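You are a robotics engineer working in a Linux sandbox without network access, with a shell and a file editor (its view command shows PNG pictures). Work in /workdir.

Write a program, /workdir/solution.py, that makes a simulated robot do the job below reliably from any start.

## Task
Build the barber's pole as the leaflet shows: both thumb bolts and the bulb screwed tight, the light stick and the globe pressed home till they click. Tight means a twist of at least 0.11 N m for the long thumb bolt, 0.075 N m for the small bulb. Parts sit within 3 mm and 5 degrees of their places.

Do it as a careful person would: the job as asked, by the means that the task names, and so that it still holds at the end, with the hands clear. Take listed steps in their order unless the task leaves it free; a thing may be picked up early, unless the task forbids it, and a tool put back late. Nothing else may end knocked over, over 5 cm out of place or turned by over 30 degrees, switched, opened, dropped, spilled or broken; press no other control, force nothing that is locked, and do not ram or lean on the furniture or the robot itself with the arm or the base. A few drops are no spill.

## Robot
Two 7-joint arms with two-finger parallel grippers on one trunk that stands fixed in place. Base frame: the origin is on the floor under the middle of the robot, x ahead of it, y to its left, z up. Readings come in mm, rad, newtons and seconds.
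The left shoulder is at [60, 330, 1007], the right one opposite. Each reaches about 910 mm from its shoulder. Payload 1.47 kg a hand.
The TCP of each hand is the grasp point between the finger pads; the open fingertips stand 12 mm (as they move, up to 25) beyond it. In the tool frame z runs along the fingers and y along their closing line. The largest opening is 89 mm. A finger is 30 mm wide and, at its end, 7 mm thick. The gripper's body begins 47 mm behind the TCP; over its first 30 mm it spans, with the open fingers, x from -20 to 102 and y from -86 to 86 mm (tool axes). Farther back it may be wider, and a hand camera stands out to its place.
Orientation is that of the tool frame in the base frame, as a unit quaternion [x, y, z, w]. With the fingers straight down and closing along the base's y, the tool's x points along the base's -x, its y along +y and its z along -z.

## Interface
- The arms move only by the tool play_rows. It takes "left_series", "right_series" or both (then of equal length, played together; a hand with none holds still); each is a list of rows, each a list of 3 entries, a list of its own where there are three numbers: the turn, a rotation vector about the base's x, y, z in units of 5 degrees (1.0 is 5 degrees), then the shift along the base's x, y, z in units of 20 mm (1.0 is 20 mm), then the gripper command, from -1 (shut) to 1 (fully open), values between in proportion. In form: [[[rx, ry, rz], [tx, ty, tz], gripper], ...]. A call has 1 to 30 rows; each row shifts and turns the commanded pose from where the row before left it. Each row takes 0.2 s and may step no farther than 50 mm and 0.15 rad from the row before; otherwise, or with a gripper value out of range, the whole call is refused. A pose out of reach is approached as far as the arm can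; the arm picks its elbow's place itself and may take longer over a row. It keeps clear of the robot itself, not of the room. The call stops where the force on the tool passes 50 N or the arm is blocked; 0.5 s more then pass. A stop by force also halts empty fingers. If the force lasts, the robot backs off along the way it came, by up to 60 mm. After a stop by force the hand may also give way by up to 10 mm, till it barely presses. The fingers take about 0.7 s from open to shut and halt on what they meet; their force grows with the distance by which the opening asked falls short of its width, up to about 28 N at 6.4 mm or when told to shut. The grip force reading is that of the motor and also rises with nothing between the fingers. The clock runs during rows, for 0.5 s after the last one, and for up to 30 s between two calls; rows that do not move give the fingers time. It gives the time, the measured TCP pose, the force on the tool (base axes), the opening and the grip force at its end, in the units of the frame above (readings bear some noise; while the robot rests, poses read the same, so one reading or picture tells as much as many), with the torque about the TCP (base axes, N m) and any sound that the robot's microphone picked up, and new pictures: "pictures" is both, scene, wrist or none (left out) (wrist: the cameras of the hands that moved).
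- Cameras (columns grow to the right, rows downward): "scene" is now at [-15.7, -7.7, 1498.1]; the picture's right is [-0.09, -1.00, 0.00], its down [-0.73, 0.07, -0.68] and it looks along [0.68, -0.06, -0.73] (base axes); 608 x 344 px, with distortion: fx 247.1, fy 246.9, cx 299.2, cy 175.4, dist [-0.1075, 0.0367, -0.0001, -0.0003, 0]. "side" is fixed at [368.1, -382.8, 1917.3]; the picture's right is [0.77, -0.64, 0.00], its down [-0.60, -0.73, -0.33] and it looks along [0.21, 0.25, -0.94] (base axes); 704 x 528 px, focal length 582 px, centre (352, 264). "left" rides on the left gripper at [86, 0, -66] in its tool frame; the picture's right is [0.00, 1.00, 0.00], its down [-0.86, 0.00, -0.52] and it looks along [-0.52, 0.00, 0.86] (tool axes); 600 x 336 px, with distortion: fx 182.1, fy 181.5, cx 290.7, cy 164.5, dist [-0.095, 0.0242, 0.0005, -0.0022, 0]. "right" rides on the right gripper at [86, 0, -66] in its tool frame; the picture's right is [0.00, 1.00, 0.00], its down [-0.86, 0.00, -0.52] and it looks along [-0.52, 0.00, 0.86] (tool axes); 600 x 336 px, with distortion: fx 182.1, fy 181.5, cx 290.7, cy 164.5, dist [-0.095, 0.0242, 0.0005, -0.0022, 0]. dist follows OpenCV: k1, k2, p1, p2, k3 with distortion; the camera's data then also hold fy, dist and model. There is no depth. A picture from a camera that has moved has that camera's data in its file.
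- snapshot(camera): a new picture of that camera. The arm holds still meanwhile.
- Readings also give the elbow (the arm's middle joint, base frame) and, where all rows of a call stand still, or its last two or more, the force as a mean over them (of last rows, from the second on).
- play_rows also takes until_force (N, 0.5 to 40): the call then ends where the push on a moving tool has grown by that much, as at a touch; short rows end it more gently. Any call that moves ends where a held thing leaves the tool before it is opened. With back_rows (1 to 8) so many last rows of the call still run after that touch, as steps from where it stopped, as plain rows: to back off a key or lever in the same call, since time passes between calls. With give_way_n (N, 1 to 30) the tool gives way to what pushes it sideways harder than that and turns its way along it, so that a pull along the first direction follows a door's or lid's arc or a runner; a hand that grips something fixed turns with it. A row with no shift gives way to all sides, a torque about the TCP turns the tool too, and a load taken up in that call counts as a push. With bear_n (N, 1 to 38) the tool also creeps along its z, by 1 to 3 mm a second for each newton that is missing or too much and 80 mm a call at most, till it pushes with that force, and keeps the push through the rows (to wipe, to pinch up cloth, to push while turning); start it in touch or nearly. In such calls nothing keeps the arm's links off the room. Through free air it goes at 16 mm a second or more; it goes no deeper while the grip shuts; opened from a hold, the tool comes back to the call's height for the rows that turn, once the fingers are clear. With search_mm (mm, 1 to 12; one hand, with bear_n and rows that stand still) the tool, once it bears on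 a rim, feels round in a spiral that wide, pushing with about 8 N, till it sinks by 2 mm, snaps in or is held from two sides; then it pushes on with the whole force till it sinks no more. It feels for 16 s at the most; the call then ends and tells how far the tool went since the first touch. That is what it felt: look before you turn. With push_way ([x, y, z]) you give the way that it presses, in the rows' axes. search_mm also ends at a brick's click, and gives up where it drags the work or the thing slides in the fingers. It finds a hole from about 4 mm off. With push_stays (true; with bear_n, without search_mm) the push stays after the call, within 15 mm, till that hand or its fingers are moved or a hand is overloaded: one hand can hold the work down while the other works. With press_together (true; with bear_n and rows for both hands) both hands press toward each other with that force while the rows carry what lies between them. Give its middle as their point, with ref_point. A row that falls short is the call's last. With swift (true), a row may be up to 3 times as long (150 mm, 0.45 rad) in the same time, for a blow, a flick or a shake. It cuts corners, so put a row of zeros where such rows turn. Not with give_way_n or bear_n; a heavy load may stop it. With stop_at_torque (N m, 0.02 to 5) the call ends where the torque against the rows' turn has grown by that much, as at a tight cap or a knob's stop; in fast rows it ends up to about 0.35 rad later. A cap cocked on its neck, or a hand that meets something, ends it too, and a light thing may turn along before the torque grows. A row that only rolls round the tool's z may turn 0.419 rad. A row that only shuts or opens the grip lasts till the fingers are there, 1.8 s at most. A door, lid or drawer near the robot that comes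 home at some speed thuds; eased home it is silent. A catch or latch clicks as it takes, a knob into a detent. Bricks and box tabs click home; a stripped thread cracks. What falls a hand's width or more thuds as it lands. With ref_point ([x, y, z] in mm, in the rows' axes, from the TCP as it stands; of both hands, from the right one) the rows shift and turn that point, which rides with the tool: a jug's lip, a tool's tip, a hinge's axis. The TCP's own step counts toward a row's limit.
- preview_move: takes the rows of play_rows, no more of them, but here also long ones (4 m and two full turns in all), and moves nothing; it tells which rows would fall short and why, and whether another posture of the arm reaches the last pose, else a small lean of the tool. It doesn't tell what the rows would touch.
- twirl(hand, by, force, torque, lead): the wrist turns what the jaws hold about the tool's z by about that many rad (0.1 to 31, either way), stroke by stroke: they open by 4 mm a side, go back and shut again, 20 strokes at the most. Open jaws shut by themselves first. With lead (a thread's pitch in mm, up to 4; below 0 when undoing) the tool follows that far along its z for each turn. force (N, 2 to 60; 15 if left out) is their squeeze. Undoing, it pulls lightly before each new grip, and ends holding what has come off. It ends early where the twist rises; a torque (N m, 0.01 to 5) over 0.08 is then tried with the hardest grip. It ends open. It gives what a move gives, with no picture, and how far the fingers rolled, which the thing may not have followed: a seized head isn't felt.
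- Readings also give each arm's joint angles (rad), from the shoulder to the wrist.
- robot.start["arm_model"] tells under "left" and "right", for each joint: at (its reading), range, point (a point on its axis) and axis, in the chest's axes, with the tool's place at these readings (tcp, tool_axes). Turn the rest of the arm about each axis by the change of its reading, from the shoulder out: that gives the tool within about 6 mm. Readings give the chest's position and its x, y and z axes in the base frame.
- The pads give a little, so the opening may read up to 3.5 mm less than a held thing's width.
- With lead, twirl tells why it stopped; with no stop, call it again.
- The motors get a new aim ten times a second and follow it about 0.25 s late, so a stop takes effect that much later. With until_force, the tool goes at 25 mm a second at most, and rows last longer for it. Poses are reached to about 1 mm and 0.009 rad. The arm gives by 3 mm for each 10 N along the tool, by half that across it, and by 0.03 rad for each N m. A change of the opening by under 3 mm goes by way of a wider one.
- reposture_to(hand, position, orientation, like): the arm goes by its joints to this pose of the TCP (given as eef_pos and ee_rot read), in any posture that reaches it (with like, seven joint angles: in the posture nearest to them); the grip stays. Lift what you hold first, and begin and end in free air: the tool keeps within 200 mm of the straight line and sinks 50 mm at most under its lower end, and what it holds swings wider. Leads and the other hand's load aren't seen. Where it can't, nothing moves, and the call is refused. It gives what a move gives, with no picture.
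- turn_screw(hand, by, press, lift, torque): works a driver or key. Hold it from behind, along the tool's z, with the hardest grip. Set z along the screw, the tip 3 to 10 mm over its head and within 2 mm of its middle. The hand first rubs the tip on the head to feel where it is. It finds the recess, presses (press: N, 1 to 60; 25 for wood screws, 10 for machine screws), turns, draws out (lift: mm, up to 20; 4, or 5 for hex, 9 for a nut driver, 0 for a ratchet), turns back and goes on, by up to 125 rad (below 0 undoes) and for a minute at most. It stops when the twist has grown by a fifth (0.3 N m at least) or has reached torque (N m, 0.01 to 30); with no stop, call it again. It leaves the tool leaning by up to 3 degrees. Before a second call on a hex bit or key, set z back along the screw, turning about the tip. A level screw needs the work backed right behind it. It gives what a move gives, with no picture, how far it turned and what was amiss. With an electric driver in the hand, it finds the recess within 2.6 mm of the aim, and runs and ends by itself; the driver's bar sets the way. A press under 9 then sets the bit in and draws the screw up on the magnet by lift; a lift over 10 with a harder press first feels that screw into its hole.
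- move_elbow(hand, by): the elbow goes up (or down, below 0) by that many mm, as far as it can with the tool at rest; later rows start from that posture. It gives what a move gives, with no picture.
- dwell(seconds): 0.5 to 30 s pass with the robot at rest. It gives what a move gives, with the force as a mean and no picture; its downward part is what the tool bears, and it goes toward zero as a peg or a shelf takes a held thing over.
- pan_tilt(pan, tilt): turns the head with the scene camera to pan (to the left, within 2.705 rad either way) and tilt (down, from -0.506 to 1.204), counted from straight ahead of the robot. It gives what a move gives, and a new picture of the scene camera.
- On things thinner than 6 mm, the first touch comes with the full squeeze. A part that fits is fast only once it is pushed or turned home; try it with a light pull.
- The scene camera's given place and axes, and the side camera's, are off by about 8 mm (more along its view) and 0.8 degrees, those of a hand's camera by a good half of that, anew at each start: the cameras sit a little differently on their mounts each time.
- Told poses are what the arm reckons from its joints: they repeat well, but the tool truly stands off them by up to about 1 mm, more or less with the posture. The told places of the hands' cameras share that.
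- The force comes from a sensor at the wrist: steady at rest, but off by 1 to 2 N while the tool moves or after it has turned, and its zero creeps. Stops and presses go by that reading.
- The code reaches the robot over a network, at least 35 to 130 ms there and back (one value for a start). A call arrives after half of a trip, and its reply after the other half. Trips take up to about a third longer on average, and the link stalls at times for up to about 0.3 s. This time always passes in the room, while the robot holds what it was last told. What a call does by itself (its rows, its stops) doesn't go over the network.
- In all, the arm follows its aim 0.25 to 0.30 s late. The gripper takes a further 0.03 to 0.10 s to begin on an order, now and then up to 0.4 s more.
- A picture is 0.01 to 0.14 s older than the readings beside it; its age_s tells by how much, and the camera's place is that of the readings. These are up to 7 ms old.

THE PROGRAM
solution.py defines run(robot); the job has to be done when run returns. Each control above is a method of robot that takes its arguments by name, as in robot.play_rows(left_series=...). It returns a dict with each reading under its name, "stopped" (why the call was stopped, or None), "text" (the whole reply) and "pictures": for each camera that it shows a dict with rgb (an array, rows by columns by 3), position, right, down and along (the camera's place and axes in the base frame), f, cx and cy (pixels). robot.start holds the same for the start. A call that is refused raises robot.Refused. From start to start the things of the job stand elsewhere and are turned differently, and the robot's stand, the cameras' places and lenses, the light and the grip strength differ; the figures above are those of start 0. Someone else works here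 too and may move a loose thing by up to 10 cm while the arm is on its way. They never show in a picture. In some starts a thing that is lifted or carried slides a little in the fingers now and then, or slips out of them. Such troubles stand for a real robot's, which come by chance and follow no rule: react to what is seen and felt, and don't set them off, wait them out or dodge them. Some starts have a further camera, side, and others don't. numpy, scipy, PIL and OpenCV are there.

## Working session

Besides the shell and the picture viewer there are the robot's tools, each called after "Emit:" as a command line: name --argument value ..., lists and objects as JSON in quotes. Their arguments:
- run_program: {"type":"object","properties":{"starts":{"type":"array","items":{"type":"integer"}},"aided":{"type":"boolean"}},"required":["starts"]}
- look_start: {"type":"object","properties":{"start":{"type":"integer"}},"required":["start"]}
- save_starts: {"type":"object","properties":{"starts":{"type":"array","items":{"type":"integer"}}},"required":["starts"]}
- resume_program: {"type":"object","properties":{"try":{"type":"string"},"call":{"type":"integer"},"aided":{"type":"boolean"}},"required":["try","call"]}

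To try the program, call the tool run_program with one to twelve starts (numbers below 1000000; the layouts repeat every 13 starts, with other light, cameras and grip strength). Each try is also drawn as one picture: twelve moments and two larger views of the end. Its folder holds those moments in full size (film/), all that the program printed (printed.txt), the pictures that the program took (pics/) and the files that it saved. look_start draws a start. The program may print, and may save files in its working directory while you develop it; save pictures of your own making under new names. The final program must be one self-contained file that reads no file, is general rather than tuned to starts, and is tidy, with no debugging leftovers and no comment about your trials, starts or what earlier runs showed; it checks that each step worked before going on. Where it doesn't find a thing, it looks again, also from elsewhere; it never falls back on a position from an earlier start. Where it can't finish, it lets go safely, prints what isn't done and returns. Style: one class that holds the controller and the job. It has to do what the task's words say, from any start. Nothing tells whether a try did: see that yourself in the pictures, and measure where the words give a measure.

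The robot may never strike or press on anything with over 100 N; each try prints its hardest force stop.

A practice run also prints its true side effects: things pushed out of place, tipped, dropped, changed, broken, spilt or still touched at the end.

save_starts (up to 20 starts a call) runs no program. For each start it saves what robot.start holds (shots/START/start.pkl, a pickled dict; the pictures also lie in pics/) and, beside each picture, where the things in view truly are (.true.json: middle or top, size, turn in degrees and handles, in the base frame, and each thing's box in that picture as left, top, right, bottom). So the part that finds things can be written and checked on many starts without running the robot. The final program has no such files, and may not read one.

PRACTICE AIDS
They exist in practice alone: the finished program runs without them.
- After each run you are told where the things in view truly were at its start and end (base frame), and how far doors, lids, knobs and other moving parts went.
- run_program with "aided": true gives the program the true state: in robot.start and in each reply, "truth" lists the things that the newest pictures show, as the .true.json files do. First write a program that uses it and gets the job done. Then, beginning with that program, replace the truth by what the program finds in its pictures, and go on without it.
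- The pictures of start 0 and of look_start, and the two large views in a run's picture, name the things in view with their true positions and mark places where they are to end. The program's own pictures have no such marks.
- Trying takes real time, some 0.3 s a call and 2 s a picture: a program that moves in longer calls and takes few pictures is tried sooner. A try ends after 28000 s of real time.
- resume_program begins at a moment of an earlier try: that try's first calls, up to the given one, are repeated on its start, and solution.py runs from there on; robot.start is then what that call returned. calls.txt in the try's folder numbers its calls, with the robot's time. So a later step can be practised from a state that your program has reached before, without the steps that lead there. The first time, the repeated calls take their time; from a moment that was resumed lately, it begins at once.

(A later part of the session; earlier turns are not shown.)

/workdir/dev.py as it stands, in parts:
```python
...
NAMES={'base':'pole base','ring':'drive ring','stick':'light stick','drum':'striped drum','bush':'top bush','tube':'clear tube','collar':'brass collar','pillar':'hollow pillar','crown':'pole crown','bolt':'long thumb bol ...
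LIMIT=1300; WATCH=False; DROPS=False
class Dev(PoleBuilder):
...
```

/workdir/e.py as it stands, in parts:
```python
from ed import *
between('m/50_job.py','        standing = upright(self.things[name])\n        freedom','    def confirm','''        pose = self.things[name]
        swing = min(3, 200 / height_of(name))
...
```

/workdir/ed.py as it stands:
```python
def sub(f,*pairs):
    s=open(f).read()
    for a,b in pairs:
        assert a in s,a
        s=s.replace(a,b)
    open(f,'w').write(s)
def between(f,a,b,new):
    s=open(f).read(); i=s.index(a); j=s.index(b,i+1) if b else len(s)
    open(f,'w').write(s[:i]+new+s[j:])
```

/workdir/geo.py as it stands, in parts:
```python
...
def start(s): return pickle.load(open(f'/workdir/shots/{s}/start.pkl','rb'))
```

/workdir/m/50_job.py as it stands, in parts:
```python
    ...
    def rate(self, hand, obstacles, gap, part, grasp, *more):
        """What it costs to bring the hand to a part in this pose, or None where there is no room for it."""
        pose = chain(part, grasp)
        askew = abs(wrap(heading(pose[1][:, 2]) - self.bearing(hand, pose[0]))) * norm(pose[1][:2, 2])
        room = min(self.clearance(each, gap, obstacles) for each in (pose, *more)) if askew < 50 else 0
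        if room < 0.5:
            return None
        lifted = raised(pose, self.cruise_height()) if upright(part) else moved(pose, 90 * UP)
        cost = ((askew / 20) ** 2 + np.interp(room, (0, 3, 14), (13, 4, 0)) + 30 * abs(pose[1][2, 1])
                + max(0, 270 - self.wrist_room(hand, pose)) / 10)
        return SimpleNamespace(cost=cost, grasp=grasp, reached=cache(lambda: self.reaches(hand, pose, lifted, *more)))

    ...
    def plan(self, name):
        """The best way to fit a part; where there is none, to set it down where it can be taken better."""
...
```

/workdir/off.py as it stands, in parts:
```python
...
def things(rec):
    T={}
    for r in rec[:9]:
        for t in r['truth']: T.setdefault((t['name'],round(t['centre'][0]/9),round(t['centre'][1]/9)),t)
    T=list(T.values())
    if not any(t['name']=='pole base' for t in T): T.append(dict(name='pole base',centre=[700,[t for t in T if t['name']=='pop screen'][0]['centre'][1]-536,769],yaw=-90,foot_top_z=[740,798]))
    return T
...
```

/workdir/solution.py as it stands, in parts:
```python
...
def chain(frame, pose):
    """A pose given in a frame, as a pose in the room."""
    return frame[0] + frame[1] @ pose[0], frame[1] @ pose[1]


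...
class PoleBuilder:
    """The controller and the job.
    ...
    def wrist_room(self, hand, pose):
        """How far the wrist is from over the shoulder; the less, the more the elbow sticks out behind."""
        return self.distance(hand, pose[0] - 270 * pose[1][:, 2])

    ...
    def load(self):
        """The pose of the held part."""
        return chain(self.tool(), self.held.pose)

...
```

```bash
cd /workdir && cat m/02_util.py m/10_motion.py
```

```text
def turn(axis, degrees):
    return Rotation.from_rotvec(np.radians(degrees) * np.asarray(axis, float)).as_matrix()


def tool_axes(yaw, lean):
    """Fingers down and leaning toward the heading yaw, with the camera on that side."""
    return turn(UP, yaw) @ turn(Y, -lean) @ np.diag([1.0, -1.0, -1.0])


def heading(way):
    return float(np.degrees(np.arctan2(way[1], way[0])))


def wrap(degrees, period=360):
    return (degrees + period / 2) % period - period / 2


def norm(vectors):
    return np.linalg.norm(vectors, axis=-1)


def fingertip(gap):
    """How far the fingertips stand beyond the TCP at this opening."""
    return np.sqrt(55 ** 2 - (gap / 2 - 9) ** 2) - 30


def shifted(pose, step):
    """A pose (place, axes) after a shift in mm and a turn in degrees, both in its own axes."""
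    place, axes = pose
    return place + axes @ step[:3], axes @ turn(step[3:], 1)


def moved(pose, way):
    return pose[0] + way, pose[1]


def raised(pose, z):
    return moved(pose, max(0.0, z - pose[0][2]) * UP)


def chain(frame, pose):
    """A pose given in a frame, as a pose in the room."""
    return frame[0] + frame[1] @ pose[0], frame[1] @ pose[1]


def relative(frame, pose):
    """A pose in the room, as seen from a frame."""
    return (pose[0] - frame[0]) @ frame[1], frame[1].T @ pose[1]


def grid(**spans):
    """All steps within the given (reach, pitch) along x, y, z and about them (a, b, c)."""
    values = [np.arange(-spans[k][0], spans[k][0] + 1e-6, spans[k][1]) if k in spans else [0.0] for k in 'xyzabc']
    return np.array(list(product(*values)))


def flat_steps(axes, steps):
    """Steps given in the room's axes, as steps in these axes."""
    return np.hstack([steps[:, :3] @ axes, steps[:, 3:] @ axes])


def displaced(shape, x, y, z):
    return [(kind, u + x, v + y, bottom + z, top + z, a, b) for kind, u, v, bottom, top, a, b in shape]


def upright(pose):
    return pose[1][2, 2] > 0.99


def kind_of(name):
    return name.split()[0]


def shape_of(name, x=0, y=0, z=0):
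    return displaced(SHAPES[kind_of(name)], x, y, z)


def height_of(name):
    return max(solid[4] for solid in shape_of(name))


def radius_of(name):
    return max(norm((x, y)) + max(a, b) for _, x, y, _, _, a, b in shape_of(name))


def sides_of(name):
    return (0, 180) if name == 'plate' else range(0, 360, 10)


def tilts_of(name):
    return FALLEN.get(kind_of(name), (90,))


def resting(shape, axes):
    """The stance (height of its origin, axes) of a shape that rests on the table."""
    rise, tipped = axes[2, 2], norm(axes[:2, 2])
    return max(np.hypot(a * tipped, (top - bottom) / 2 * rise) - (top + bottom) / 2 * rise if kind == 'ball'
               else a * tipped - min(top * rise, bottom * rise) for kind, _, _, bottom, top, a, _ in shape), axes


def posts(shape, pose):
    """Upright cylinders (x, y, top, radius) that cover a shape."""
    place, axes = pose
    tipped = norm(axes[:2, 2])
    rows = []
    for kind, x, y, bottom, top, a, b in shape:
        if kind == 'box':
            line = np.linspace((x, y + a - b, top), (x, y - a + b, top), 7)
        else:
            line = np.linspace((x, y, top), (x, y, bottom), 1 + round(tipped * (top - bottom) / 8))
        rows += [(*(place + axes @ point + a * tipped * UP), a) for point in line]
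    return rows


@cache
def gripper_balls(gap):
    """Balls (x, y, z, radius) in the tool's axes that cover the fingers, their links, the body and the camera."""
    y, tip = gap / 2, fingertip(gap)
    bars = [((x, y + 3.5, tip - 3.5, 3.5), (x, y + 5.5, tip - 36, 5.5)) for x in (-11, 0, 11)]
    for x in (-8, 8):
        knuckle = (x, y + 28, tip - 63, 12)
        bars += [((x, y + 11, tip - 46, 10), knuckle), (knuckle, (x, 40, -95, 13))]
    bars += [((0, 15, -67, 20), (0, 25, -90, 22)), ((0, 15, -115, 38), (0, 0, -150, 42)),
             ((0, 0, -150, 44), (0, 0, -270, 48)), ((86, 0, -74, 17), (86, 25, -74, 17)),
             ((86, 10, -80, 20), (35, 10, -140, 22)), ((21, 0, -53, 7.5), (21, 25, -53, 7.5)),
             ((-42, 0, -94, 15), (-42, 30, -94, 15)), ((-33, 15, -105, 22), (-33, 15, -150, 22))]
    balls = np.vstack([np.linspace(*bar, 6) for bar in bars])
    return np.vstack([balls, balls * (1, -1, 1, 1)])


def solid_edges(solid, eye, pitch):
    """Points and directions along the rims and flanks of one solid, pitch rad apart as seen from eye."""
    kind, x, y, bottom, top, a, b = solid
    middle = np.array([x, y, 0.0])

    def line(start, end, least=1):
        near, far = norm(start - eye), norm(end - eye)
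        count = int(np.clip(norm((start - eye) / near - (end - eye) / far) / pitch, least, 24))
        share = (np.arange(count)[:, None] + 0.5) / count
        share = share * near / (share * near + (1 - share) * far)
        return start + share * (end - start), np.tile((end - start) / norm(end - start), (count, 1))

    def loop(centre, u, v):
        count = int(np.clip(2 * np.pi * norm(u) / norm(centre - eye) / pitch, 10, 60))
        angle = np.linspace(0, 2 * np.pi, count, endpoint=False)[:, None]
        return centre + np.cos(angle) * u + np.sin(angle) * v, (np.cos(angle) * v - np.sin(angle) * u) / norm(u)

    if kind == 'box':
        corners = middle + np.array([(a, b, top), (-a, b, top), (-a, -b, top), (a, -b, top)])
        tall = top - bottom > 20
        edges = [line(corners[k - 1], corners[k], 1 if tall else 10) for k in range(4)]
        face = corners[(corners[:, 0] > x) == (eye[0] > x)]
        feet = face - (top - bottom) * UP
        return edges + [line(*feet), *map(line, face, feet)] if tall else edges
    if kind == 'ball':
        centre, size = middle + UP * (bottom + top) / 2, np.array([a, a, (top - bottom) / 2])
        sight = (eye - centre) / size
        u, v = np.linalg.svd(sight[None])[2][1:] * np.sqrt(max(1 - 1 / (sight @ sight), 0.01))
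        return [loop(centre + size * sight / (sight @ sight), size * u, size * v)]
    edges = [loop(middle + z * UP, r * X, r * Y) for z, r in ((top, a), (top, b), (bottom, a)) if r]
    away = norm((eye - middle)[:2])
    if away > 1.2 * a and top - bottom > 8:
        gleam = [22] if kind == 'steel' and abs(eye[2] - (bottom + top) / 2) < away else []
        for side, angle in product((-1, 1), [np.degrees(np.arccos(a / away))] + gleam):
            flank = middle + a * turn(UP, heading(eye - middle) + side * angle) @ X
            edges.append(line(flank + bottom * UP, flank + top * UP))
    return edges


def outline(shape, eye, behind=(), pitch=0.01):
    """The edges of a shape that eye can see, all in the shape's axes. The solids in behind only hide edges."""
    points, ways = map(np.vstack, zip(*(edge for solid in shape for edge in solid_edges(solid, eye, pitch))))
    sight = eye - points
    sight[np.abs(sight) < 1e-3] = 1e-3
    seen = np.ones(len(points), bool)
    for kind, x, y, bottom, top, a, b in [*shape, *behind]:
        if kind == 'box':
            corners = np.array([[(x - a, y - b, bottom)], [(x + a, y + b, top)]]) + [[[0.3]], [[-0.3]]]
            enters, leaves = np.sort((corners - points) / sight, axis=0).clip(0, 1)
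            seen &= enters.max(1) >= leaves.min(1)
        if kind in ('glass', 'box'):
            continue
        inset = (0.3 * (top - bottom), 0.1 * a) if kind == 'ball' else (0.5, 0.3)
        span = np.sort((np.array([[bottom + inset[0]], [top - inset[0]]]) - points[:, 2]) / sight[:, 2], axis=0)
        span = span.clip(0, 1)
        flat = points[:, :2] - (x, y)
        nearest = np.clip(-(flat * sight[:, :2]).sum(1) / (norm(sight[:, :2]) ** 2 + 1e-9), *span)
        off_axis = norm(flat + np.array([nearest, *span])[..., None] * sight[:, :2])
        seen &= (span[1] <= span[0]) | (off_axis[0] > a - inset[1]) | (off_axis.max(0) < b)
    return points[seen], ways[seen]


def grain(image, sharpen=1):
    """The edges of an image as vectors of the doubled angle, 1 long at most."""
    du, dv = (cv2.Scharr(image, -1, *way, scale=1 / 32) for way in ((1, 0), (0, 1)))
    uu, vv, uv = (np.einsum('ijk,ijk->ij', *pair) for pair in ((du, du), (dv, dv), (du, dv)))
    power = np.sqrt((uu + vv) * cv2.dilate(uu + vv, np.ones((sharpen, sharpen))))
    return np.dstack([uu - vv, 2 * uv]) / (power + 0.02 ** 2)[..., None]


def doubled(normals):
    u, v = normals[..., 0], normals[..., 1]
    return np.stack([u * u - v * v, 2 * u * v], -1)


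def sample(image, pixels, mode=cv2.INTER_LINEAR):
    """The image at a table of pixels; zero outside it."""
    return cv2.remap(image, pixels.astype(np.float32), None, mode)


class PoleBuilder:
    """The controller and the job.

    LookupError means that a thing is not where it was thought to be, and the step begins anew.
    RuntimeError means that the job can't go on.
    """

    def __init__(self, robot):
        self.robot = robot
        self.now = robot.start
        self.arms = {hand: self.read_arm(hand) for hand in HANDS}
        self.mount = {hand: np.zeros(6) for hand in HANDS}
        self.jaws = {hand: FULLY_OPEN for hand in HANDS}
        self.hand = HANDS[0]
        self.table = ROUGH_TABLE_HEIGHT
        self.things = {}
        self.clutter = []
        self.first_chart = None
        self.fitted = {}
        self.tightened = []
        self.held = None
        self.sounds = ''

    # ---------------------------------------------------------------- reach and room

    def read_arm(self, hand):
        model = {key: np.array(value, float) for key, value in self.now['arm_model'][hand].items()}
        chest = np.array(self.now['chest position']), np.array(self.now['chest axes']).T
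        points = chest[0] + model['point'] @ chest[1].T
        low, high = (model['range'] + (0.03, -0.03)).T.clip(*SAFE_JOINTS)
        return SimpleNamespace(at=model['at'], points=points, axes=model['axis'] @ chest[1].T, shoulder=points[0],
                               low=low, high=high, tool=self.tool(hand))

    def kinematics(self, hand, joints):
        """The tool's pose at these joint angles, and a point on each joint's axis with that axis."""
        arm = self.arms[hand]
        frame, lines = (np.zeros(3), np.eye(3)), []
        turns = Rotation.from_rotvec(arm.axes * (joints - arm.at)[:, None]).as_matrix()
        for point, axis, swing in zip(arm.points, arm.axes, turns):
            lines.append(chain(frame, (point, axis)))
            frame = chain(frame, (point - swing @ point, swing))
        return chain(frame, arm.tool), np.array(lines)

    def posture(self, hand, pose, bend=0.6):
        """Joint angles that reach this pose, or None; with the wrist bent to the side of bend if it can be."""
        joints = self.solve(hand, pose, bend)
        return self.solve(hand, pose, -bend) if joints is None else joints

    def solve(self, hand, pose, bend):
        """Work toward a pose from a posture with the elbow up and the wrist bent by this much."""
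        arm = self.arms[hand]
        bearing, roll = arm.axes[0][2] * np.radians([self.bearing(hand, pose[0]), self.wrist_roll(hand, pose)])
        joints = np.array([bearing, 0.2, 0, 1.8, 0, bend, -roll])
        for _ in range(40):
            joints = joints.clip(arm.low, arm.high)
            (place, axes), lines = self.kinematics(hand, joints)
            miss = np.r_[(pose[0] - place) / 300, Rotation.from_matrix(pose[1] @ axes.T).as_rotvec()]
            if norm(miss) < 0.002:
                return joints
            effect = np.hstack([np.cross(lines[:, 1], place - lines[:, 0]) / 300, lines[:, 1]]).T
            ease = np.array([1, 1, 0.005, 1, 1, 1, 1])
            for _ in range(2):
                step = ease * (effect.T @ np.linalg.solve(effect * ease @ effect.T + 1e-5 * np.eye(6), miss))
                ease = ease * ((joints + step).clip(arm.low, arm.high) != joints)
            joints = joints + step * min(1, 0.3 / (np.abs(step).max() + 1e-9))
        return None

    def reaches(self, hand, *poses):
        return all(self.posture(hand, pose) is not None for pose in poses)

    def aloft(self, pose, z):
        """A pose raised to height z, and leaned outward as far as it takes to be reached there."""
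        place, axes = raised(pose, z)
        hinge = turn(UP, self.bearing(self.hand, place)) @ Y
        poses = [(place, turn(hinge, -lean) @ axes) for lean in range(0, 90, 10)]
        return next((pose for pose in poses if self.reaches(self.hand, pose)), poses[0])

    def bearing(self, hand, place):
        return heading(place - self.arms[hand].shoulder)

    def distance(self, hand, place):
        return norm((place - self.arms[hand].shoulder)[:2])

    def wrist_roll(self, hand, pose):
        """How far the tool is turned from having its camera on the side away from the shoulder."""
        return wrap(heading(pose[1][:, 1]) + 90 - self.bearing(hand, pose[0]))

    def wrist_room(self, hand, pose):
        """How far the wrist is from over the shoulder; the less, the more the elbow sticks out behind."""
        return self.distance(hand, pose[0] - 270 * pose[1][:, 2])

    def nearest_hand(self, place):
        return min(HANDS, key=lambda hand: self.distance(hand, place))

    def pole(self):
        """The shape of the pole as far as it is built."""
        return SHAPES['base'] + [solid for name, seat in self.fitted.items() for solid in shape_of(name, *seat)]

    def obstacles(self, but=None):
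        rows = [row for name, pose in self.things.items() if name != but
                for row in posts(self.pole() if name == 'base' else shape_of(name), pose)]
        return np.array(rows + self.clutter).reshape(-1, 4)

    def clearance(self, pose, gap, obstacles):
        """The least distance from the gripper to the obstacles; below 0 also where it would touch the table."""
        balls = gripper_balls(gap)
        centres = pose[0] + balls[:, :3] @ pose[1].T
        if (centres[:, 2] - balls[:, 3]).min() < self.table + 1:
            return -1.0
        aside = cdist(centres[:, :2], obstacles[:, :2]) - obstacles[:, 3]
        above = centres[:, 2:] - obstacles[:, 2]
        apart = np.where((aside > 0) & (above > 0), np.hypot(aside, above), np.maximum(aside, above))
        return (apart - balls[:, 3:]).min()

    def floor(self, pose, balls, obstacles, margin=18):
        """The least height of the TCP at which these balls, in the tool's axes, pass over everything."""
        centres = balls[:, :3] @ pose[1].T
        aside = norm((pose[0] + centres)[:, None, :2] - obstacles[:, :2]) - obstacles[:, 3] - balls[:, 3:]
        tops = np.where(aside < margin, obstacles[:, 2] + margin, self.table).max(1)
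        return (tops + balls[:, 3] - centres[:, 2]).max()

    def headroom(self, start, end):
        """The top of the highest thing along the way."""
        obstacles = self.obstacles()
        aside = norm(np.linspace(start, end, 20)[:, None, :2] - obstacles[:, :2]).min(0) - obstacles[:, 3]
        return obstacles[aside < 130, 2].max(initial=self.table)

    def cruise_height(self):
        return self.table + max(182, *(solid[4] for solid in self.pole())) + 80

    # ---------------------------------------------------------------- moving

    def call(self, control, **arguments):
        self.now = getattr(self.robot, control)(**arguments)
        self.sounds += str(self.now.get('heard') or '')
        if self.held and self.gap() < max(self.held.width - 8, 1.2):
            name, self.things[self.held.name] = self.held.name, self.held.stand
            self.held = None
            raise LookupError(f'the {name} slipped from the fingers')

    def tool(self, hand=None):
        hand = hand or self.hand
        return np.array(self.now[f'{hand}_eef_pos']), Rotation.from_quat(self.now[f'{hand}_ee_rot']).as_matrix()

    def load(self):
        """The pose of the held part."""
        return chain(self.tool(), self.held.pose)

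    def gap(self):
        return self.now[f'{self.hand}_finger_gap']

    def row(self, way=(0, 0, 0), swing=(0, 0, 0)):
        return [[float(a) / 5 for a in swing], [float(a) / 20 for a in way], 2 * self.jaws[self.hand] / FULLY_OPEN - 1]

    def play(self, rows, **options):
        """Play rows with the working hand. Tells whether they ran to their end."""
        self.call('play_rows', **{f'{self.hand}_series': rows}, **options)
        return not self.now['stopped']

    def shift(self, way, swing=(0, 0, 0), pace=30, **options):
        count = int(np.clip(np.ceil(max(norm(way) / pace, norm(swing) / 7)), 1, 30))
        return self.play([self.row(np.divide(way, count), np.divide(swing, count))] * count, **options)

    def move(self, pose, **options):
        place, axes = self.tool()
        return self.shift(pose[0] - place, Rotation.from_matrix(pose[1] @ axes.T).as_rotvec(degrees=True), **options)

    def approach(self, pose):
        """Come to a pose among the things, ready to stop at a touch."""
        if not self.move(pose, until_force=10) or norm(self.tool()[0] - pose[0]) > 10:
            self.shift(20 * UP)
            raise LookupError('the way is not free')

    def rise(self, z, **options):
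        if z > self.tool()[0][2] + 3:
            self.move(raised(self.tool(), z), **options)

    def grip(self, gap):
        gap = float(min(gap, FULLY_OPEN))
        if gap != self.jaws[self.hand]:
            self.jaws[self.hand] = gap
            self.play([self.row()])

    def swing_to(self, pose, bend=0.6):
        """Go through free air by the joints, which also brings the elbow back up; else by rows that turn alike."""
        joints = self.posture(self.hand, pose, bend)
        if joints is not None:
            try:
                return self.call('reposture_to', hand=self.hand, position=pose[0].tolist(), like=joints.tolist(),
                                 orientation=Rotation.from_matrix(pose[1]).as_quat().tolist())
            except self.robot.Refused:
                start = np.r_[self.tool()[0], self.now[f'{self.hand}_joint angles']]
                for stage in np.linspace(start, np.r_[pose[0], joints], 4)[1:-1]:
                    self.move((stage[:3], self.kinematics(self.hand, stage[3:])[0][1]), pace=40)
        self.move(pose, pace=40)

    def hover(self, pose, z):
        """Come to height z over a pose, with the wrist bent as that pose needs it."""
        below = self.solve(self.hand, pose, -0.6)
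        bent_back = below is not None and below[5] < 0 and abs(below[4]) < 1.3
        self.swing_to(self.aloft(pose, z), -0.6 if bent_back else 0.6)

    def park(self):
        self.rise(self.cruise_height())
        self.swing_to((self.arms[self.hand].shoulder + (450, 0, 80), tool_axes(0, 25)))

    def travel(self, hand, pose):
        """Bring an empty hand over a pose, above all things; the other hand makes room."""
        if hand != self.hand:
            self.park()
            self.hand = hand
        high = max(self.cruise_height(), self.headroom(self.tool()[0], pose[0]) + 40)
        self.rise(high)
        self.hover(pose, high)

    def look(self):
        picture = self.robot.snapshot(camera=self.hand)['pictures'][self.hand]
        return self.prepare(self.hand, picture, self.tool(), self.gap())

    def look_from(self, eye, hand=None, yaw=0, roll=0, lean=None):
        """A list of the view down from this place; empty where the camera can't safely get there."""
        hand = hand or self.nearest_hand(eye)
        lean = min(lean or np.clip((self.distance(hand, eye) - 150) / 13, 12, 36), (self.distance(hand, eye) - 320) / 2.8)
        axes = tool_axes(self.bearing(hand, eye) + yaw, lean)
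        pose = eye - axes @ CAMERA_IN_TOOL, axes @ turn(UP, roll)
        if (lean < 5 or self.clearance(pose, FULLY_OPEN, self.obstacles()) < 15
                or not self.reaches(hand, pose, raised(pose, self.cruise_height()))):
            return []
        self.travel(hand, pose)
        self.grip(FULLY_OPEN)
        if norm(self.tool()[0] - pose[0]) > 5:
            self.move(pose)
        return [self.look()]
```

```bash
cd /workdir && cat m/30_edges.py m/40_survey.py; ls t2*.py; cat t26.py | head -40
```

```text
    # ---------------------------------------------------------------- measuring in a picture

    def prepare(self, hand, picture, tool, gap):
        """A picture with its camera, its edges and a mask of what the gripper leaves free."""
        rgb = picture['rgb'].astype(np.float32)
        image = cv2.GaussianBlur(rgb, (0, 0), 0.7) / float(np.percentile(rgb[:220], 70))
        told = (np.array(picture['position'], float), np.array([picture[k] for k in ('right', 'down', 'along')], float).T)
        view = SimpleNamespace(hand=hand, image=image, grain=grain(image, 3), lens=picture, told=told, tool=tool, gap=gap)
        free = np.zeros(image.shape[:2], np.float32)
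        free[3:int(0.86 * len(free)), 3:-3] = 1
        inner, tip = gap / 2, fingertip(gap)
        sections = [(inner, inner + 7, tip, 15), (inner, inner + 13, tip - 36, 15),
                    (inner, inner + 36, tip - 58, 19), (12, 60, -78, 19)]
        for side, k in product((-1, 1), range(3)):
            corners = [(x, side * y, z) for near, far, z, half in sections[k:k + 2]
                       for y in (near, far) for x in (-half, half)]
            pixels = self.project(view, tool[0] + np.array(corners) @ tool[1].T)
            cv2.fillConvexPoly(free, cv2.convexHull(pixels.round().astype(np.int32)), 0)
        view.free = cv2.erode(free, np.ones((7, 7) if self.mount[hand].any() else (25, 25)))
        return view

    def camera(self, view):
        return shifted(view.told, self.mount[view.hand])

    def project(self, view, points):
        eye, axes = self.camera(view)
        local = (points - eye) @ axes
        x, y = np.clip(np.moveaxis(local[..., :2] / np.maximum(local[..., 2:], 1), -1, 0), -5, 5)
        k1, k2, p1, p2, k3 = view.lens['dist']
        r2 = x * x + y * y
        radial = 1 + r2 * (k1 + r2 * (k2 + r2 * k3))
        u = view.lens['f'] * (x * radial + 2 * p1 * x * y + p2 * (r2 + 2 * x * x)) + view.lens['cx']
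        v = view.lens['fy'] * (y * radial + 2 * p2 * x * y + p1 * (r2 + 2 * y * y)) + view.lens['cy']
        return np.stack([u, v], -1)

    def visible(self, view, shape, pose, behind=()):
        """The part of a shape's outline that is in the picture, and what share of the outline that is."""
        place, axes = pose
        points, ways = outline(shape, (self.camera(view)[0] - place) @ axes, behind)
        if not len(points):
            return points, ways, 0.0
        spots = place + points @ axes.T
        y = np.abs((spots - view.tool[0]) @ view.tool[1][:, 1])
        between_fingers = (y < view.gap / 2 + 4) & (norm((spots - view.tool[0])[:, :2]) < 36)
        seen = between_fingers | (sample(view.free, self.project(view, spots)[None])[0] > 0.9)
        return points[seen], ways[seen], seen.mean()

    def trace(self, view, points, ways):
        """Pixels of edge points, and the picture's unit normals across the edges."""
        pixels = self.project(view, points)
        along = self.project(view, points + 0.5 * ways) - pixels
        return pixels, along[..., ::-1] * (1, -1) / (norm(along)[..., None] + 1e-9)

    def search(self, views, shape, pose, *grids, behind=(), inertia=0.004):
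        """Try one grid of steps after the other. Gives the best pose and how well its edges match (1 at best)."""
        for steps in grids:
            place, axes = pose
            turns = (axes @ Rotation.from_rotvec(steps[:, 3:], degrees=True).as_matrix()).transpose(0, 2, 1)
            scores, weight = np.zeros(len(steps)), 0.05
            for view in views:
                points, ways, share = self.visible(view, shape, pose, behind)
                if share:
                    spots = (place + steps[:, :3] @ axes.T)[:, None] + points @ turns
                    pixels, normals = self.trace(view, spots, ways @ turns)
                    scores += share * (sample(view.grain, pixels) * doubled(normals)).sum(2).mean(1)
                    weight += share
            best = (scores / weight - inertia * norm(steps * (1, 1, 1, 3, 3, 0))).argmax()
            pose = shifted(pose, steps[best])
        return pose, scores[best] / weight

    def edge_marks(self, view, shape, pose, behind=()):
        """For each point of the outline: the nearest edge in the picture, its normal and a weight."""
        points, ways, share = self.visible(view, shape, pose, behind)
        if not share:
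            return points, np.zeros((0, 2)), np.zeros((0, 2)), np.zeros(0)
        pixels, normals = self.trace(view, pose[0] + points @ pose[1].T, ways @ pose[1].T)
        across = np.arange(-2.5, 2.6, 0.125)
        path = pixels[:, None] + across[:, None] * normals[:, None]
        slope = norm(sum(side / 2 * sample(view.image, path + side * normals[:, None], cv2.INTER_CUBIC) for side in (-1, 1)))
        slope = cv2.GaussianBlur(slope, (13, 1), 2.5)
        crest = np.zeros(slope.shape, bool)
        crest[:, 2:-2] = (slope[:, 2:-2] >= slope[:, 1:-3]) & (slope[:, 2:-2] >= slope[:, 3:-1])
        best = (crest * slope * np.exp(-0.5 * across ** 2)).argmax(1)
        strength = (crest * slope)[np.arange(len(best)), best]
        return points, pixels + across[best, None] * normals, normals, strength ** 2 / (strength ** 2 + 0.025 ** 2)

    def misses(self, view, marks, pose):
        """Weighted pixel errors of edge marks, with far ones damped."""
        points, pixels, normals, weights = marks
        miss = ((self.project(view, pose[0] + points @ pose[1].T) - pixels) * normals).sum(1)
        return weights * np.sign(miss) * np.sqrt(np.log1p((miss / 0.5) ** 2))

    def refine(self, views, shape, pose, doubt, behind=()):
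        """Fit the pose to the edges; doubt gives its six uncertainties."""
        def errors(step, marks):
            return np.concatenate([step] + [self.misses(v, m, shifted(pose, step * doubt)) for v, m in zip(views, marks)])

        step = np.zeros(6)
        for _ in range(3):
            marks = [self.edge_marks(view, shape, shifted(pose, step * doubt), behind) for view in views]
            step = least_squares(errors, step, args=(marks,), max_nfev=8).x
        return shifted(pose, step * doubt)

    def measure(self, view, name, pose, grids, doubt, behind=()):
        """A part's pose and score after a search and a fit; turns are about its top, which is seen best."""
        top = height_of(name) * np.eye(6)[2]
        shape, behind = shape_of(name, z=-top[2]), displaced(behind, 0, 0, -top[2])
        pose, score = self.search([view], shape, shifted(pose, top), *grids, behind=behind)
        return shifted(self.refine([view], shape, pose, doubt, behind), -top), score

    def fit_mount(self, hand, views, base, height_doubt):
        """Find how the hand's camera really sits, and where the base is, from several views of the base."""
        shape, doubt = SHAPES['base'], np.array([4, 4, 6, 0.5, 0.5, 0.5])
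        marks = []
        for view in views:
            pose, _ = self.search([view], shape, base, grid(x=(18, 1.5), y=(18, 1.5), z=(12, 6)),
                                  grid(x=(2, 1), y=(2, 1), z=(6, 3), c=(4, 2)))
            marks.append(self.edge_marks(view, shape, self.refine([view], shape, pose, (3, 3, 3, 1, 1, 2))))

        def posed(values):
            return shifted(base, np.r_[values[6:9] * (1, 1, height_doubt / 10), 0, 0, values[9]])

        def errors(values):
            self.mount[hand] = values[:6] * doubt
            return np.concatenate([values[:6], values[8:9]] + [self.misses(v, m, posed(values)) for v, m in zip(views, marks)])

        values = least_squares(errors, np.zeros(10)).x
        errors(values)
        marks = [self.edge_marks(view, shape, posed(values)) for view in views]
        values = least_squares(errors, values).x
        errors(values)
        return posed(values)

    # ---------------------------------------------------------------- finding things on the table

    @staticmethod
    def chart(views, corners):
        """A map of the table that takes in these corners, to be filled from these views."""
        spans = zip(np.min(corners, 0)[:2], np.max(corners, 0)[:2])
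        knots = np.dstack(np.meshgrid(*(np.arange(*span, 4 * CELL) for span in spans)))
        return SimpleNamespace(views=views, corners=corners, layers={}, knots=knots, cells=cv2.resize(knots, None, fx=4, fy=4))

    def flatten(self, chart, view, z):
        """A view as if all of it lay at height z, and how much each cell of that counts."""
        points = np.dstack([chart.knots, np.full(chart.knots.shape[:2], z)])
        sight = self.camera(view)[0] - points
        pixels, steep = (cv2.resize(np.float32(table), None, fx=4, fy=4)
                         for table in (self.project(view, points), (sight[..., 2] / norm(sight)).clip(0) ** 4))
        return sample(view.image, pixels), sample(view.free, pixels) * steep

    def layer(self, chart, z):
        """The edges on which the views agree at height z."""
        if z not in chart.layers:
            total, weight = 0.0, 0.15
            for view in chart.views:
                image, counts = self.flatten(chart, view, z)
                total, weight = total + grain(image) * counts[..., None], weight + counts[..., None]
            chart.layers[z] = np.float32(total / weight)
        return chart.layers[z]

    def tint(self, views, name, pose):
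        """How well the colour at this pose suits the thing, from 0 to 1."""
        tints = TINTS if upright(pose) else FALLEN_TINTS
        if kind_of(name) not in tints:
            return 1.0
        radius, height, *hue, brightness = tints[kind_of(name)]
        circle = np.array([turn(UP, angle) @ X for angle in range(0, 360, 20)])
        spots = pose[0] + (radius * circle + height * UP) @ pose[1].T
        around = pose[0] + (1.7 * max(solid[5] for solid in shape_of(name)) + 15) * circle
        colours = []
        for view in views:
            inner, outer = self.project(view, np.array([[spots], [around]]))
            if sample(view.free, inner).min() > 0.9:
                colours.append(np.log(sample(view.image, inner)[0].mean(0) + 0.03)
                               - np.log(np.percentile(sample(view.image, outer)[0], 60, axis=0) + 0.03))
        if not colours:
            return 0.0
        red, green, blue = np.median([colour - colour[1] * np.array([1, 0, 1]) for colour in colours], axis=0)
        off = norm((red, blue) - np.outer(np.linspace(0.6, 1.7, 12), hue)).min() / (0.05 + 0.3 * norm(hue))
        return float(np.exp(-0.5 * (off ** 2 + (max(0, abs(green - brightness) - 0.3) / 0.5) ** 2)))

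    def scan(self, chart, name, stances, before=None):
        """Scores and poses of a thing on a chart, best first; what an earlier chart shows too doesn't count."""
        shape = shape_of(name)
        if name == 'rack':
            shape += [solid for part, spot in RACKED.items() if part not in self.fitted for solid in shape_of(part, *spot)]
        best = np.zeros(chart.cells.shape[:2], np.float32)
        which = np.zeros(best.shape, int)
        for number, (height, axes) in enumerate(stances):
            points, ways = (part @ axes.T for part in outline(shape, 5000 * axes[2], pitch=0.0005))
            points, ways = points[abs(ways[:, 2]) < 0.5], ways[abs(ways[:, 2]) < 0.5]
            spots = (points[:, :2] / CELL).round().astype(int)
            reach = np.abs(spots).max()
            levels = self.table + 5 * ((points[:, 2] + height) / 5).round()
            score = 0.0
            for z in np.unique(levels):
                kernel = np.zeros((2 * reach + 1, 2 * reach + 1, 2), np.float32)
                np.add.at(kernel, tuple(spots[levels == z, ::-1].T + reach), -doubled(ways[levels == z]) / len(points))
                layer = self.layer(chart, z) - (self.layer(before, z) if before else 0)
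                score += sum(cv2.filter2D(layer[..., k], -1, kernel[..., k], borderType=cv2.BORDER_CONSTANT) for k in (0, 1))
            which[score > best] = number
            best = np.maximum(best, score)
        for x, y, top, radius in self.obstacles(but=name):
            if not before or top > self.table + 20:
                best[norm(chart.cells - (x, y)) < radius + (-5 if before else 5)] = 0
        if name != 'base':
            best[self.in_base_axes(chart.cells)[..., 0] < -TABLE_BEFORE_BASE] = 0
        found = []
        for _ in range(8):
            cell = np.unravel_index(best.argmax(), best.shape)
            height, axes = stances[which[cell]]
            place = np.r_[chart.cells[cell], self.table + height]
            views = self.nearest_views(chart, place)
            steps = flat_steps(axes, grid(x=(3, 1.5), y=(3, 1.5), c=(3 * (len(stances) > 1), 1)))
            pose, score = self.search(views, shape, (place, axes), steps)
            if before:
                score -= max(0, self.search(self.nearest_views(before, place), shape, pose, grid())[1])
            found.append((score * (self.tint(views, name, pose) if upright(pose) else 1), pose))
            best[norm(chart.cells - place[:2]) < 25] = 0
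        return sorted(found, key=lambda item: -item[0])

    @staticmethod
    def nearest_views(chart, place):
        return sorted(chart.views, key=lambda view: norm(view.told[0] - place))[:6]

    @staticmethod
    def standing(name, yaw):
        """The stances (height of the foot, axes) of an upright thing whose back is roughly toward yaw."""
        yaws = np.arange(-90, 90, 5) if name in ('base', 'rack', *TURNED) else [0]
        return [(0.0, turn(UP, yaw + more)) for more in yaws]

    @staticmethod
    def lying(name, pitch):
        """The stances of a fallen part, this many degrees apart."""
        return [resting(shape_of(name), turn(UP, yaw) @ turn(Y, tilt)) for tilt in tilts_of(name)
                for yaw in range(0, 1 if tilt == 180 else 180 if kind_of(name) in REVERSIBLE else 360, pitch)]

    def find_clutter(self, chart):
        """Map the leaflet, and other coloured things on the table, such as another job's board, as obstacles."""
        total, weight = 0.0, 0.05
        for view in chart.views:
            image, counts = self.flatten(chart, view, self.table + 10)
            warmth = np.log((image[..., 0] + 0.05) / (image[..., 2] + 0.05))
            if (counts > 0.3).any():
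                total, weight = total + counts * (warmth - np.median(warmth[counts > 0.3]) > 0.2), weight + counts
        warm = np.float32(total / weight > 0.3)
        warm[self.in_base_axes(chart.cells)[..., 0] > 90] = 0
        for x, y, _, radius in self.obstacles():
            warm[norm(chart.cells - (x, y)) < radius + 30] = 0
        warm = cv2.dilate(cv2.blur(warm, (41, 41)), np.ones((9, 9))) > 0.55
        self.clutter = [(x, y, self.table + 170, 20) for x, y in chart.cells[::8, ::8][warm[::8, ::8]]]
        stances = [(0.0, self.things['base'][1] @ turn(UP, yaw) @ turn(Y, -60)) for yaw in range(-36, 37, 2)]
        place, axes = self.scan(chart, 'leaflet', stances)[0][1]
        self.clutter += [(*(place + axes @ (x, y, -10)), 22) for x in range(80, 340, 48) for y in range(-195, 200, 39)]

    def in_base_axes(self, spots):
        place, axes = self.things['base']
        return (spots - place[:2]) @ axes[:2, :2]

    def by_base(self, *offset):
        place, axes = self.things['base']
        return place + axes @ offset

    def find_base(self):
        for rise, yaw in ((0, 0), (80, -35), (80, 35)):
            found = []
            for self.hand in HANDS:
                ahead = self.arms[self.hand].shoulder + (450, 0, 80 + rise)
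                self.rise(self.table + 215)
                self.shift((ahead - self.tool()[0]) * (0.7, 0.3, 0))
                self.rise(self.table + 320)
                self.grip(FULLY_OPEN)
                self.swing_to((ahead, tool_axes(yaw, 25)))
                chart = self.chart([self.look()], self.tool()[0] + [(-300, -500, 0), (450, 500, 0)])
                found.append(self.scan(chart, 'base', self.standing('base', 0))[0])
            score, pose = max(found, key=lambda item: item[0])
            if score > 0.21:
                self.things['base'] = pose
                views = self.look_from(pose[0] + (-80, 0, 370)) + self.look_from(pose[0] + (0, 0, 370))
                chart = self.chart(views, [pose[0] - 120, pose[0] + 120])
                score, self.things['base'] = self.scan(chart, 'base', self.standing('base', 0))[0] if views else (0, pose)
                if score > 0.15:
                    return
        raise RuntimeError('the base is not to be seen')

    def survey(self, height=360, ahead=0):
        """A chart of the table around the base."""
        spots = [(0, -330), (-130, -280), (-10, -150), (-130, -80), (-130, 80), (-10, 150), (-130, 280), (0, 380)]
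        eyes = [self.by_base(x + ahead, y, height) for x, y in spots]
        eyes.sort(key=lambda eye: self.nearest_hand(eye) != self.hand)
        views = [view for eye in eyes for view in self.look_from(eye)]
        corners = [self.by_base(x, y, 0) for x in (-230, 300) for y in (-560, 660)]
        return self.chart(views, self.first_chart.corners if self.first_chart else corners)

    def map_rack(self, pose):
        self.things['rack'] = pose
        for name in RACKED.keys() - self.fitted.keys():
            self.things[name] = chain(pose, (np.array(RACKED[name]), np.eye(3)))

    def find_everything(self):
        """Find the base, learn from it how the cameras sit, and map the parts."""
        self.find_base()
        hands = [hand for hand in HANDS if self.distance(hand, self.things['base'][0]) < 820]
        views = {}
        for hand in sorted(hands, key=lambda hand: hand != self.hand):
            views[hand] = [view for roll in (-70, 0, 70)
                           for view in self.look_from(self.by_base(-20, 0, 320), hand, roll=roll, lean=22)]
            views[hand] += self.look_from(self.by_base(0, 0, 330), hand, lean=50)
            self.things['base'] = self.fit_mount(hand, views[hand], self.things['base'], 1.0)
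        for height, ahead in ((360, 0), (420, 50), (340, -40)):
            chart = self.survey(height, ahead)
            self.first_chart = self.first_chart or chart
            for name in [name for name in TINTS if name not in self.things]:
                score, pose = self.scan(chart, name, self.standing(name, heading(self.things['base'][1][:, 0])))[0]
                if score > 0.28:
                    self.things[name] = pose
                if name == 'rack':
                    self.find_clutter(chart)
            if len(self.things) == len(TINTS):
                break
        else:
            raise RuntimeError('not to be seen: ' + ', '.join(name for name in TINTS if name not in self.things))
        self.map_rack(self.things['rack'])
        for hand in sorted(hands, key=lambda hand: hand != self.hand):
            for yaw, lean in ((-45, 31), (45, 31), (0, 31), (0, 55)):
                views[hand] += (self.look_from(self.by_base(0, 0, 210), hand, yaw, lean=lean)
                                or self.look_from(self.by_base(0, 0, 260), hand, yaw, lean=lean))
            self.things['base'] = self.fit_mount(hand, views[hand], self.things['base'], 5.0)
        self.table = self.things['base'][0][2]
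t2.py
t20.py
t21.py
t22.py
t23.py
t24.py
t25.py
t26.py
t27.py
from off import *
import collections
S=pickle.load(open('shots/5/start.pkl','rb')); k=int(sys.argv[1]); N=int(sys.argv[2])
F=sorted(glob.glob('runs/029*/states.pkl')+glob.glob('runs/027_start[56][24599]/states.pkl'))
names=sys.argv[3].split(',') if len(sys.argv)>3 else [n for n in STEPS if n not in('crown','bolt 1','pillar 1')]
def why(b,n):
    T=b.takes(n,b.things[n],True); R=[t for t in T[:300] if t.reached()]; S=b.free_spots(n,b.things[n])[:80]
    return f"(t{len(T)} r{len(R)} s{len(S)}"+(f" th{sum(bool(b.best_way(n,R,s)) for s in S)}" if R else '')+')'
for n in names[k::2]:
    rng=np.random.default_rng(1); C=collections.Counter(); t0=time.time(); bad=[]
    while sum(C.values())<N:
        b=PoleBuilder(SimpleNamespace(start=S)); b.__dict__.update(pickle.loads(pickle.load(open(F[rng.integers(len(F))],'rb'))[n][1]))
        o=b.things.pop(n)[0]; c=o+(b.things['base'][0]-o)*rng.uniform(0,.9)**2+np.r_[rng.normal(0,50+30*(height_of(n)>100),2),0]
        h,ax=resting(shape_of(n),turn(UP,rng.uniform(0,360))@turn(Y,rng.choice(tilts_of(n)))); p=c-ax[:,2]*height_of(n)/2; p[2]=b.table+h
        own=np.array(posts(shape_of(n),(p,ax)))[:,None]; ob=b.obstacles(); gap=(norm(own[...,:2]-ob[:,:2])-own[...,3]-ob[:,3]).min(0)
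        top=ob[gap<0,2].max(initial=b.table)
        if top>b.table+10 or b.in_base_axes(c[:2])[0]<-200: continue
        p[2]+=top-b.table; b.things[n]=p,ax
        try: r=b.plan(n); C['via' if r.spot else 'direct']+=1
        except RuntimeError: C['none']+=1; bad.append(f"d{min(b.distance(h,c) for h in HANDS):.0f}g{gap[ob[:,2]>b.table+25].min():.0f}"+'R'*int(top>b.table)+why(b,n))
    print(n,dict(C),f'{(time.time()-t0)/N:.1f}s',*bad,flush=True)
```

```bash
cd /workdir && python - <<'E'
from ed import *
sub('m/50_job.py',("+ max(0, 270 - self.wrist_room(hand, pose)) / 10)","+ np.interp(self.wrist_room(hand, pose), (0, 270, 330), (27.6, 0.6, 0)))"))
E
cat m/*.py dev.py > solution.py; cat off.py | head -20; ls runs | tail -30
cat > t28.py <<'E'
from off import *
for f in sorted(glob.glob('runs/*_start*/states.pkl')):
    st=int(f.split('start')[1].split('/')[0])
    if st%13!=4 or int(f[5:8])<25: continue
    S=pickle.load(open('shots/4/start.pkl','rb')); D=pickle.load(open(f,'rb'))
    if 'plate' not in D: continue
    b=PoleBuilder(SimpleNamespace(start=S)); b.__dict__.update(pickle.loads(D['plate'][1]))
    r=b.plan('plate'); print(f,r.hand,r.spot and r.spot[0])
    if r.spot:
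        print(b.wrist_room(r.hand,chain(r.spot,r.put))); b.things['plate']=r.spot; r=b.plan('plate'); print(r.spot, b.wrist_room(r.hand,chain(r.part,r.take)))
E
python t28.py
```

```text
import glob,time,sys
from rv import *
exec(compile(''.join(open(f).read() for f in sorted(glob.glob('m/*.py'))),'main','exec'))
np.set_printoptions(precision=2,suppress=True,linewidth=200)
def blank():
    b=PoleBuilder.__new__(PoleBuilder); b.mount={h:np.zeros(6) for h in HANDS}; return b
def mkview(b,r,margin=3):
    v=b.prepare(r['hand'],r['pic'],r['pose'],r['gap']); v.rgb=r['pic']['rgb'].astype('float32'); v.label=r['label']; v.tool=r['pose']; return v
def things(rec):
    T={}
    for r in rec[:9]:
        for t in r['truth']: T.setdefault((t['name'],round(t['centre'][0]/9),round(t['centre'][1]/9)),t)
    T=list(T.values())
    if not any(t['name']=='pole base' for t in T): T.append(dict(name='pole base',centre=[700,[t for t in T if t['name']=='pop screen'][0]['centre'][1]-536,769],yaw=-90,foot_top_z=[740,798]))
    return T
def tpose(t): return np.r_[t['centre'][:2],t['foot_top_z'][0]].astype(float),turn(UP,t['yaw']+90)
def draw(b,v,shape,pose,n=360,behind=(),rad=None,text=''):
    P,_,_=b.visible(v,shape,pose,behind); u=b.project(v,pose[0]+P@pose[1].T) if len(P) else np.array([[300.,168]]); c=(u.min(0)+u.max(0))/2; rad=rad or int(np.ptp(u,axis=0).max()/2+10)
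    i=cv2.getRectSubPix(v.rgb[:,:,::-1].copy(),(2*rad,2*rad),tuple(map(float,c))); i=cv2.resize((255*(i.clip(0,255)/255.)**.75).astype('uint8'),(n,n),interpolation=cv2.INTER_CUBIC)
    for q in (u-c)*n/2/rad+(n-1)/2: cv2.circle(i,tuple((q*16).round().astype(int)),14,(0,255,0),-1,cv2.LINE_AA,4)
025_start48
025_start49
025_start56
026_start50
026_start51
026_start52
026_start57
026_start58
026_start69
027_start52
027_start53
027_start54
027_start55
027_start57
027_start59
027_start69
027_start82
028_start60
028_start61
028_start62
028_start63
028_start66
029_start100
029_start101
029_start102
029_start103
029_start104
029_start105
029_start106
029_start107
runs/025_start56/states.pkl right [ 477.   -316.9   742.54]
401.4008194430386
None 311.02482293034774
runs/027_start69/states.pkl right None
```

```bash
cd /workdir && cat m/*.py dev.py | sed "s/DROPS=False/DROPS={'stick':.3,'pillar':.3,'bolt':.8,'bulb':.7,'globe':.8,'plate':1}/; s/LIMIT=1300/LIMIT=2500/" > solution.py && python -c "import solution"
```

```text
(no output)
```

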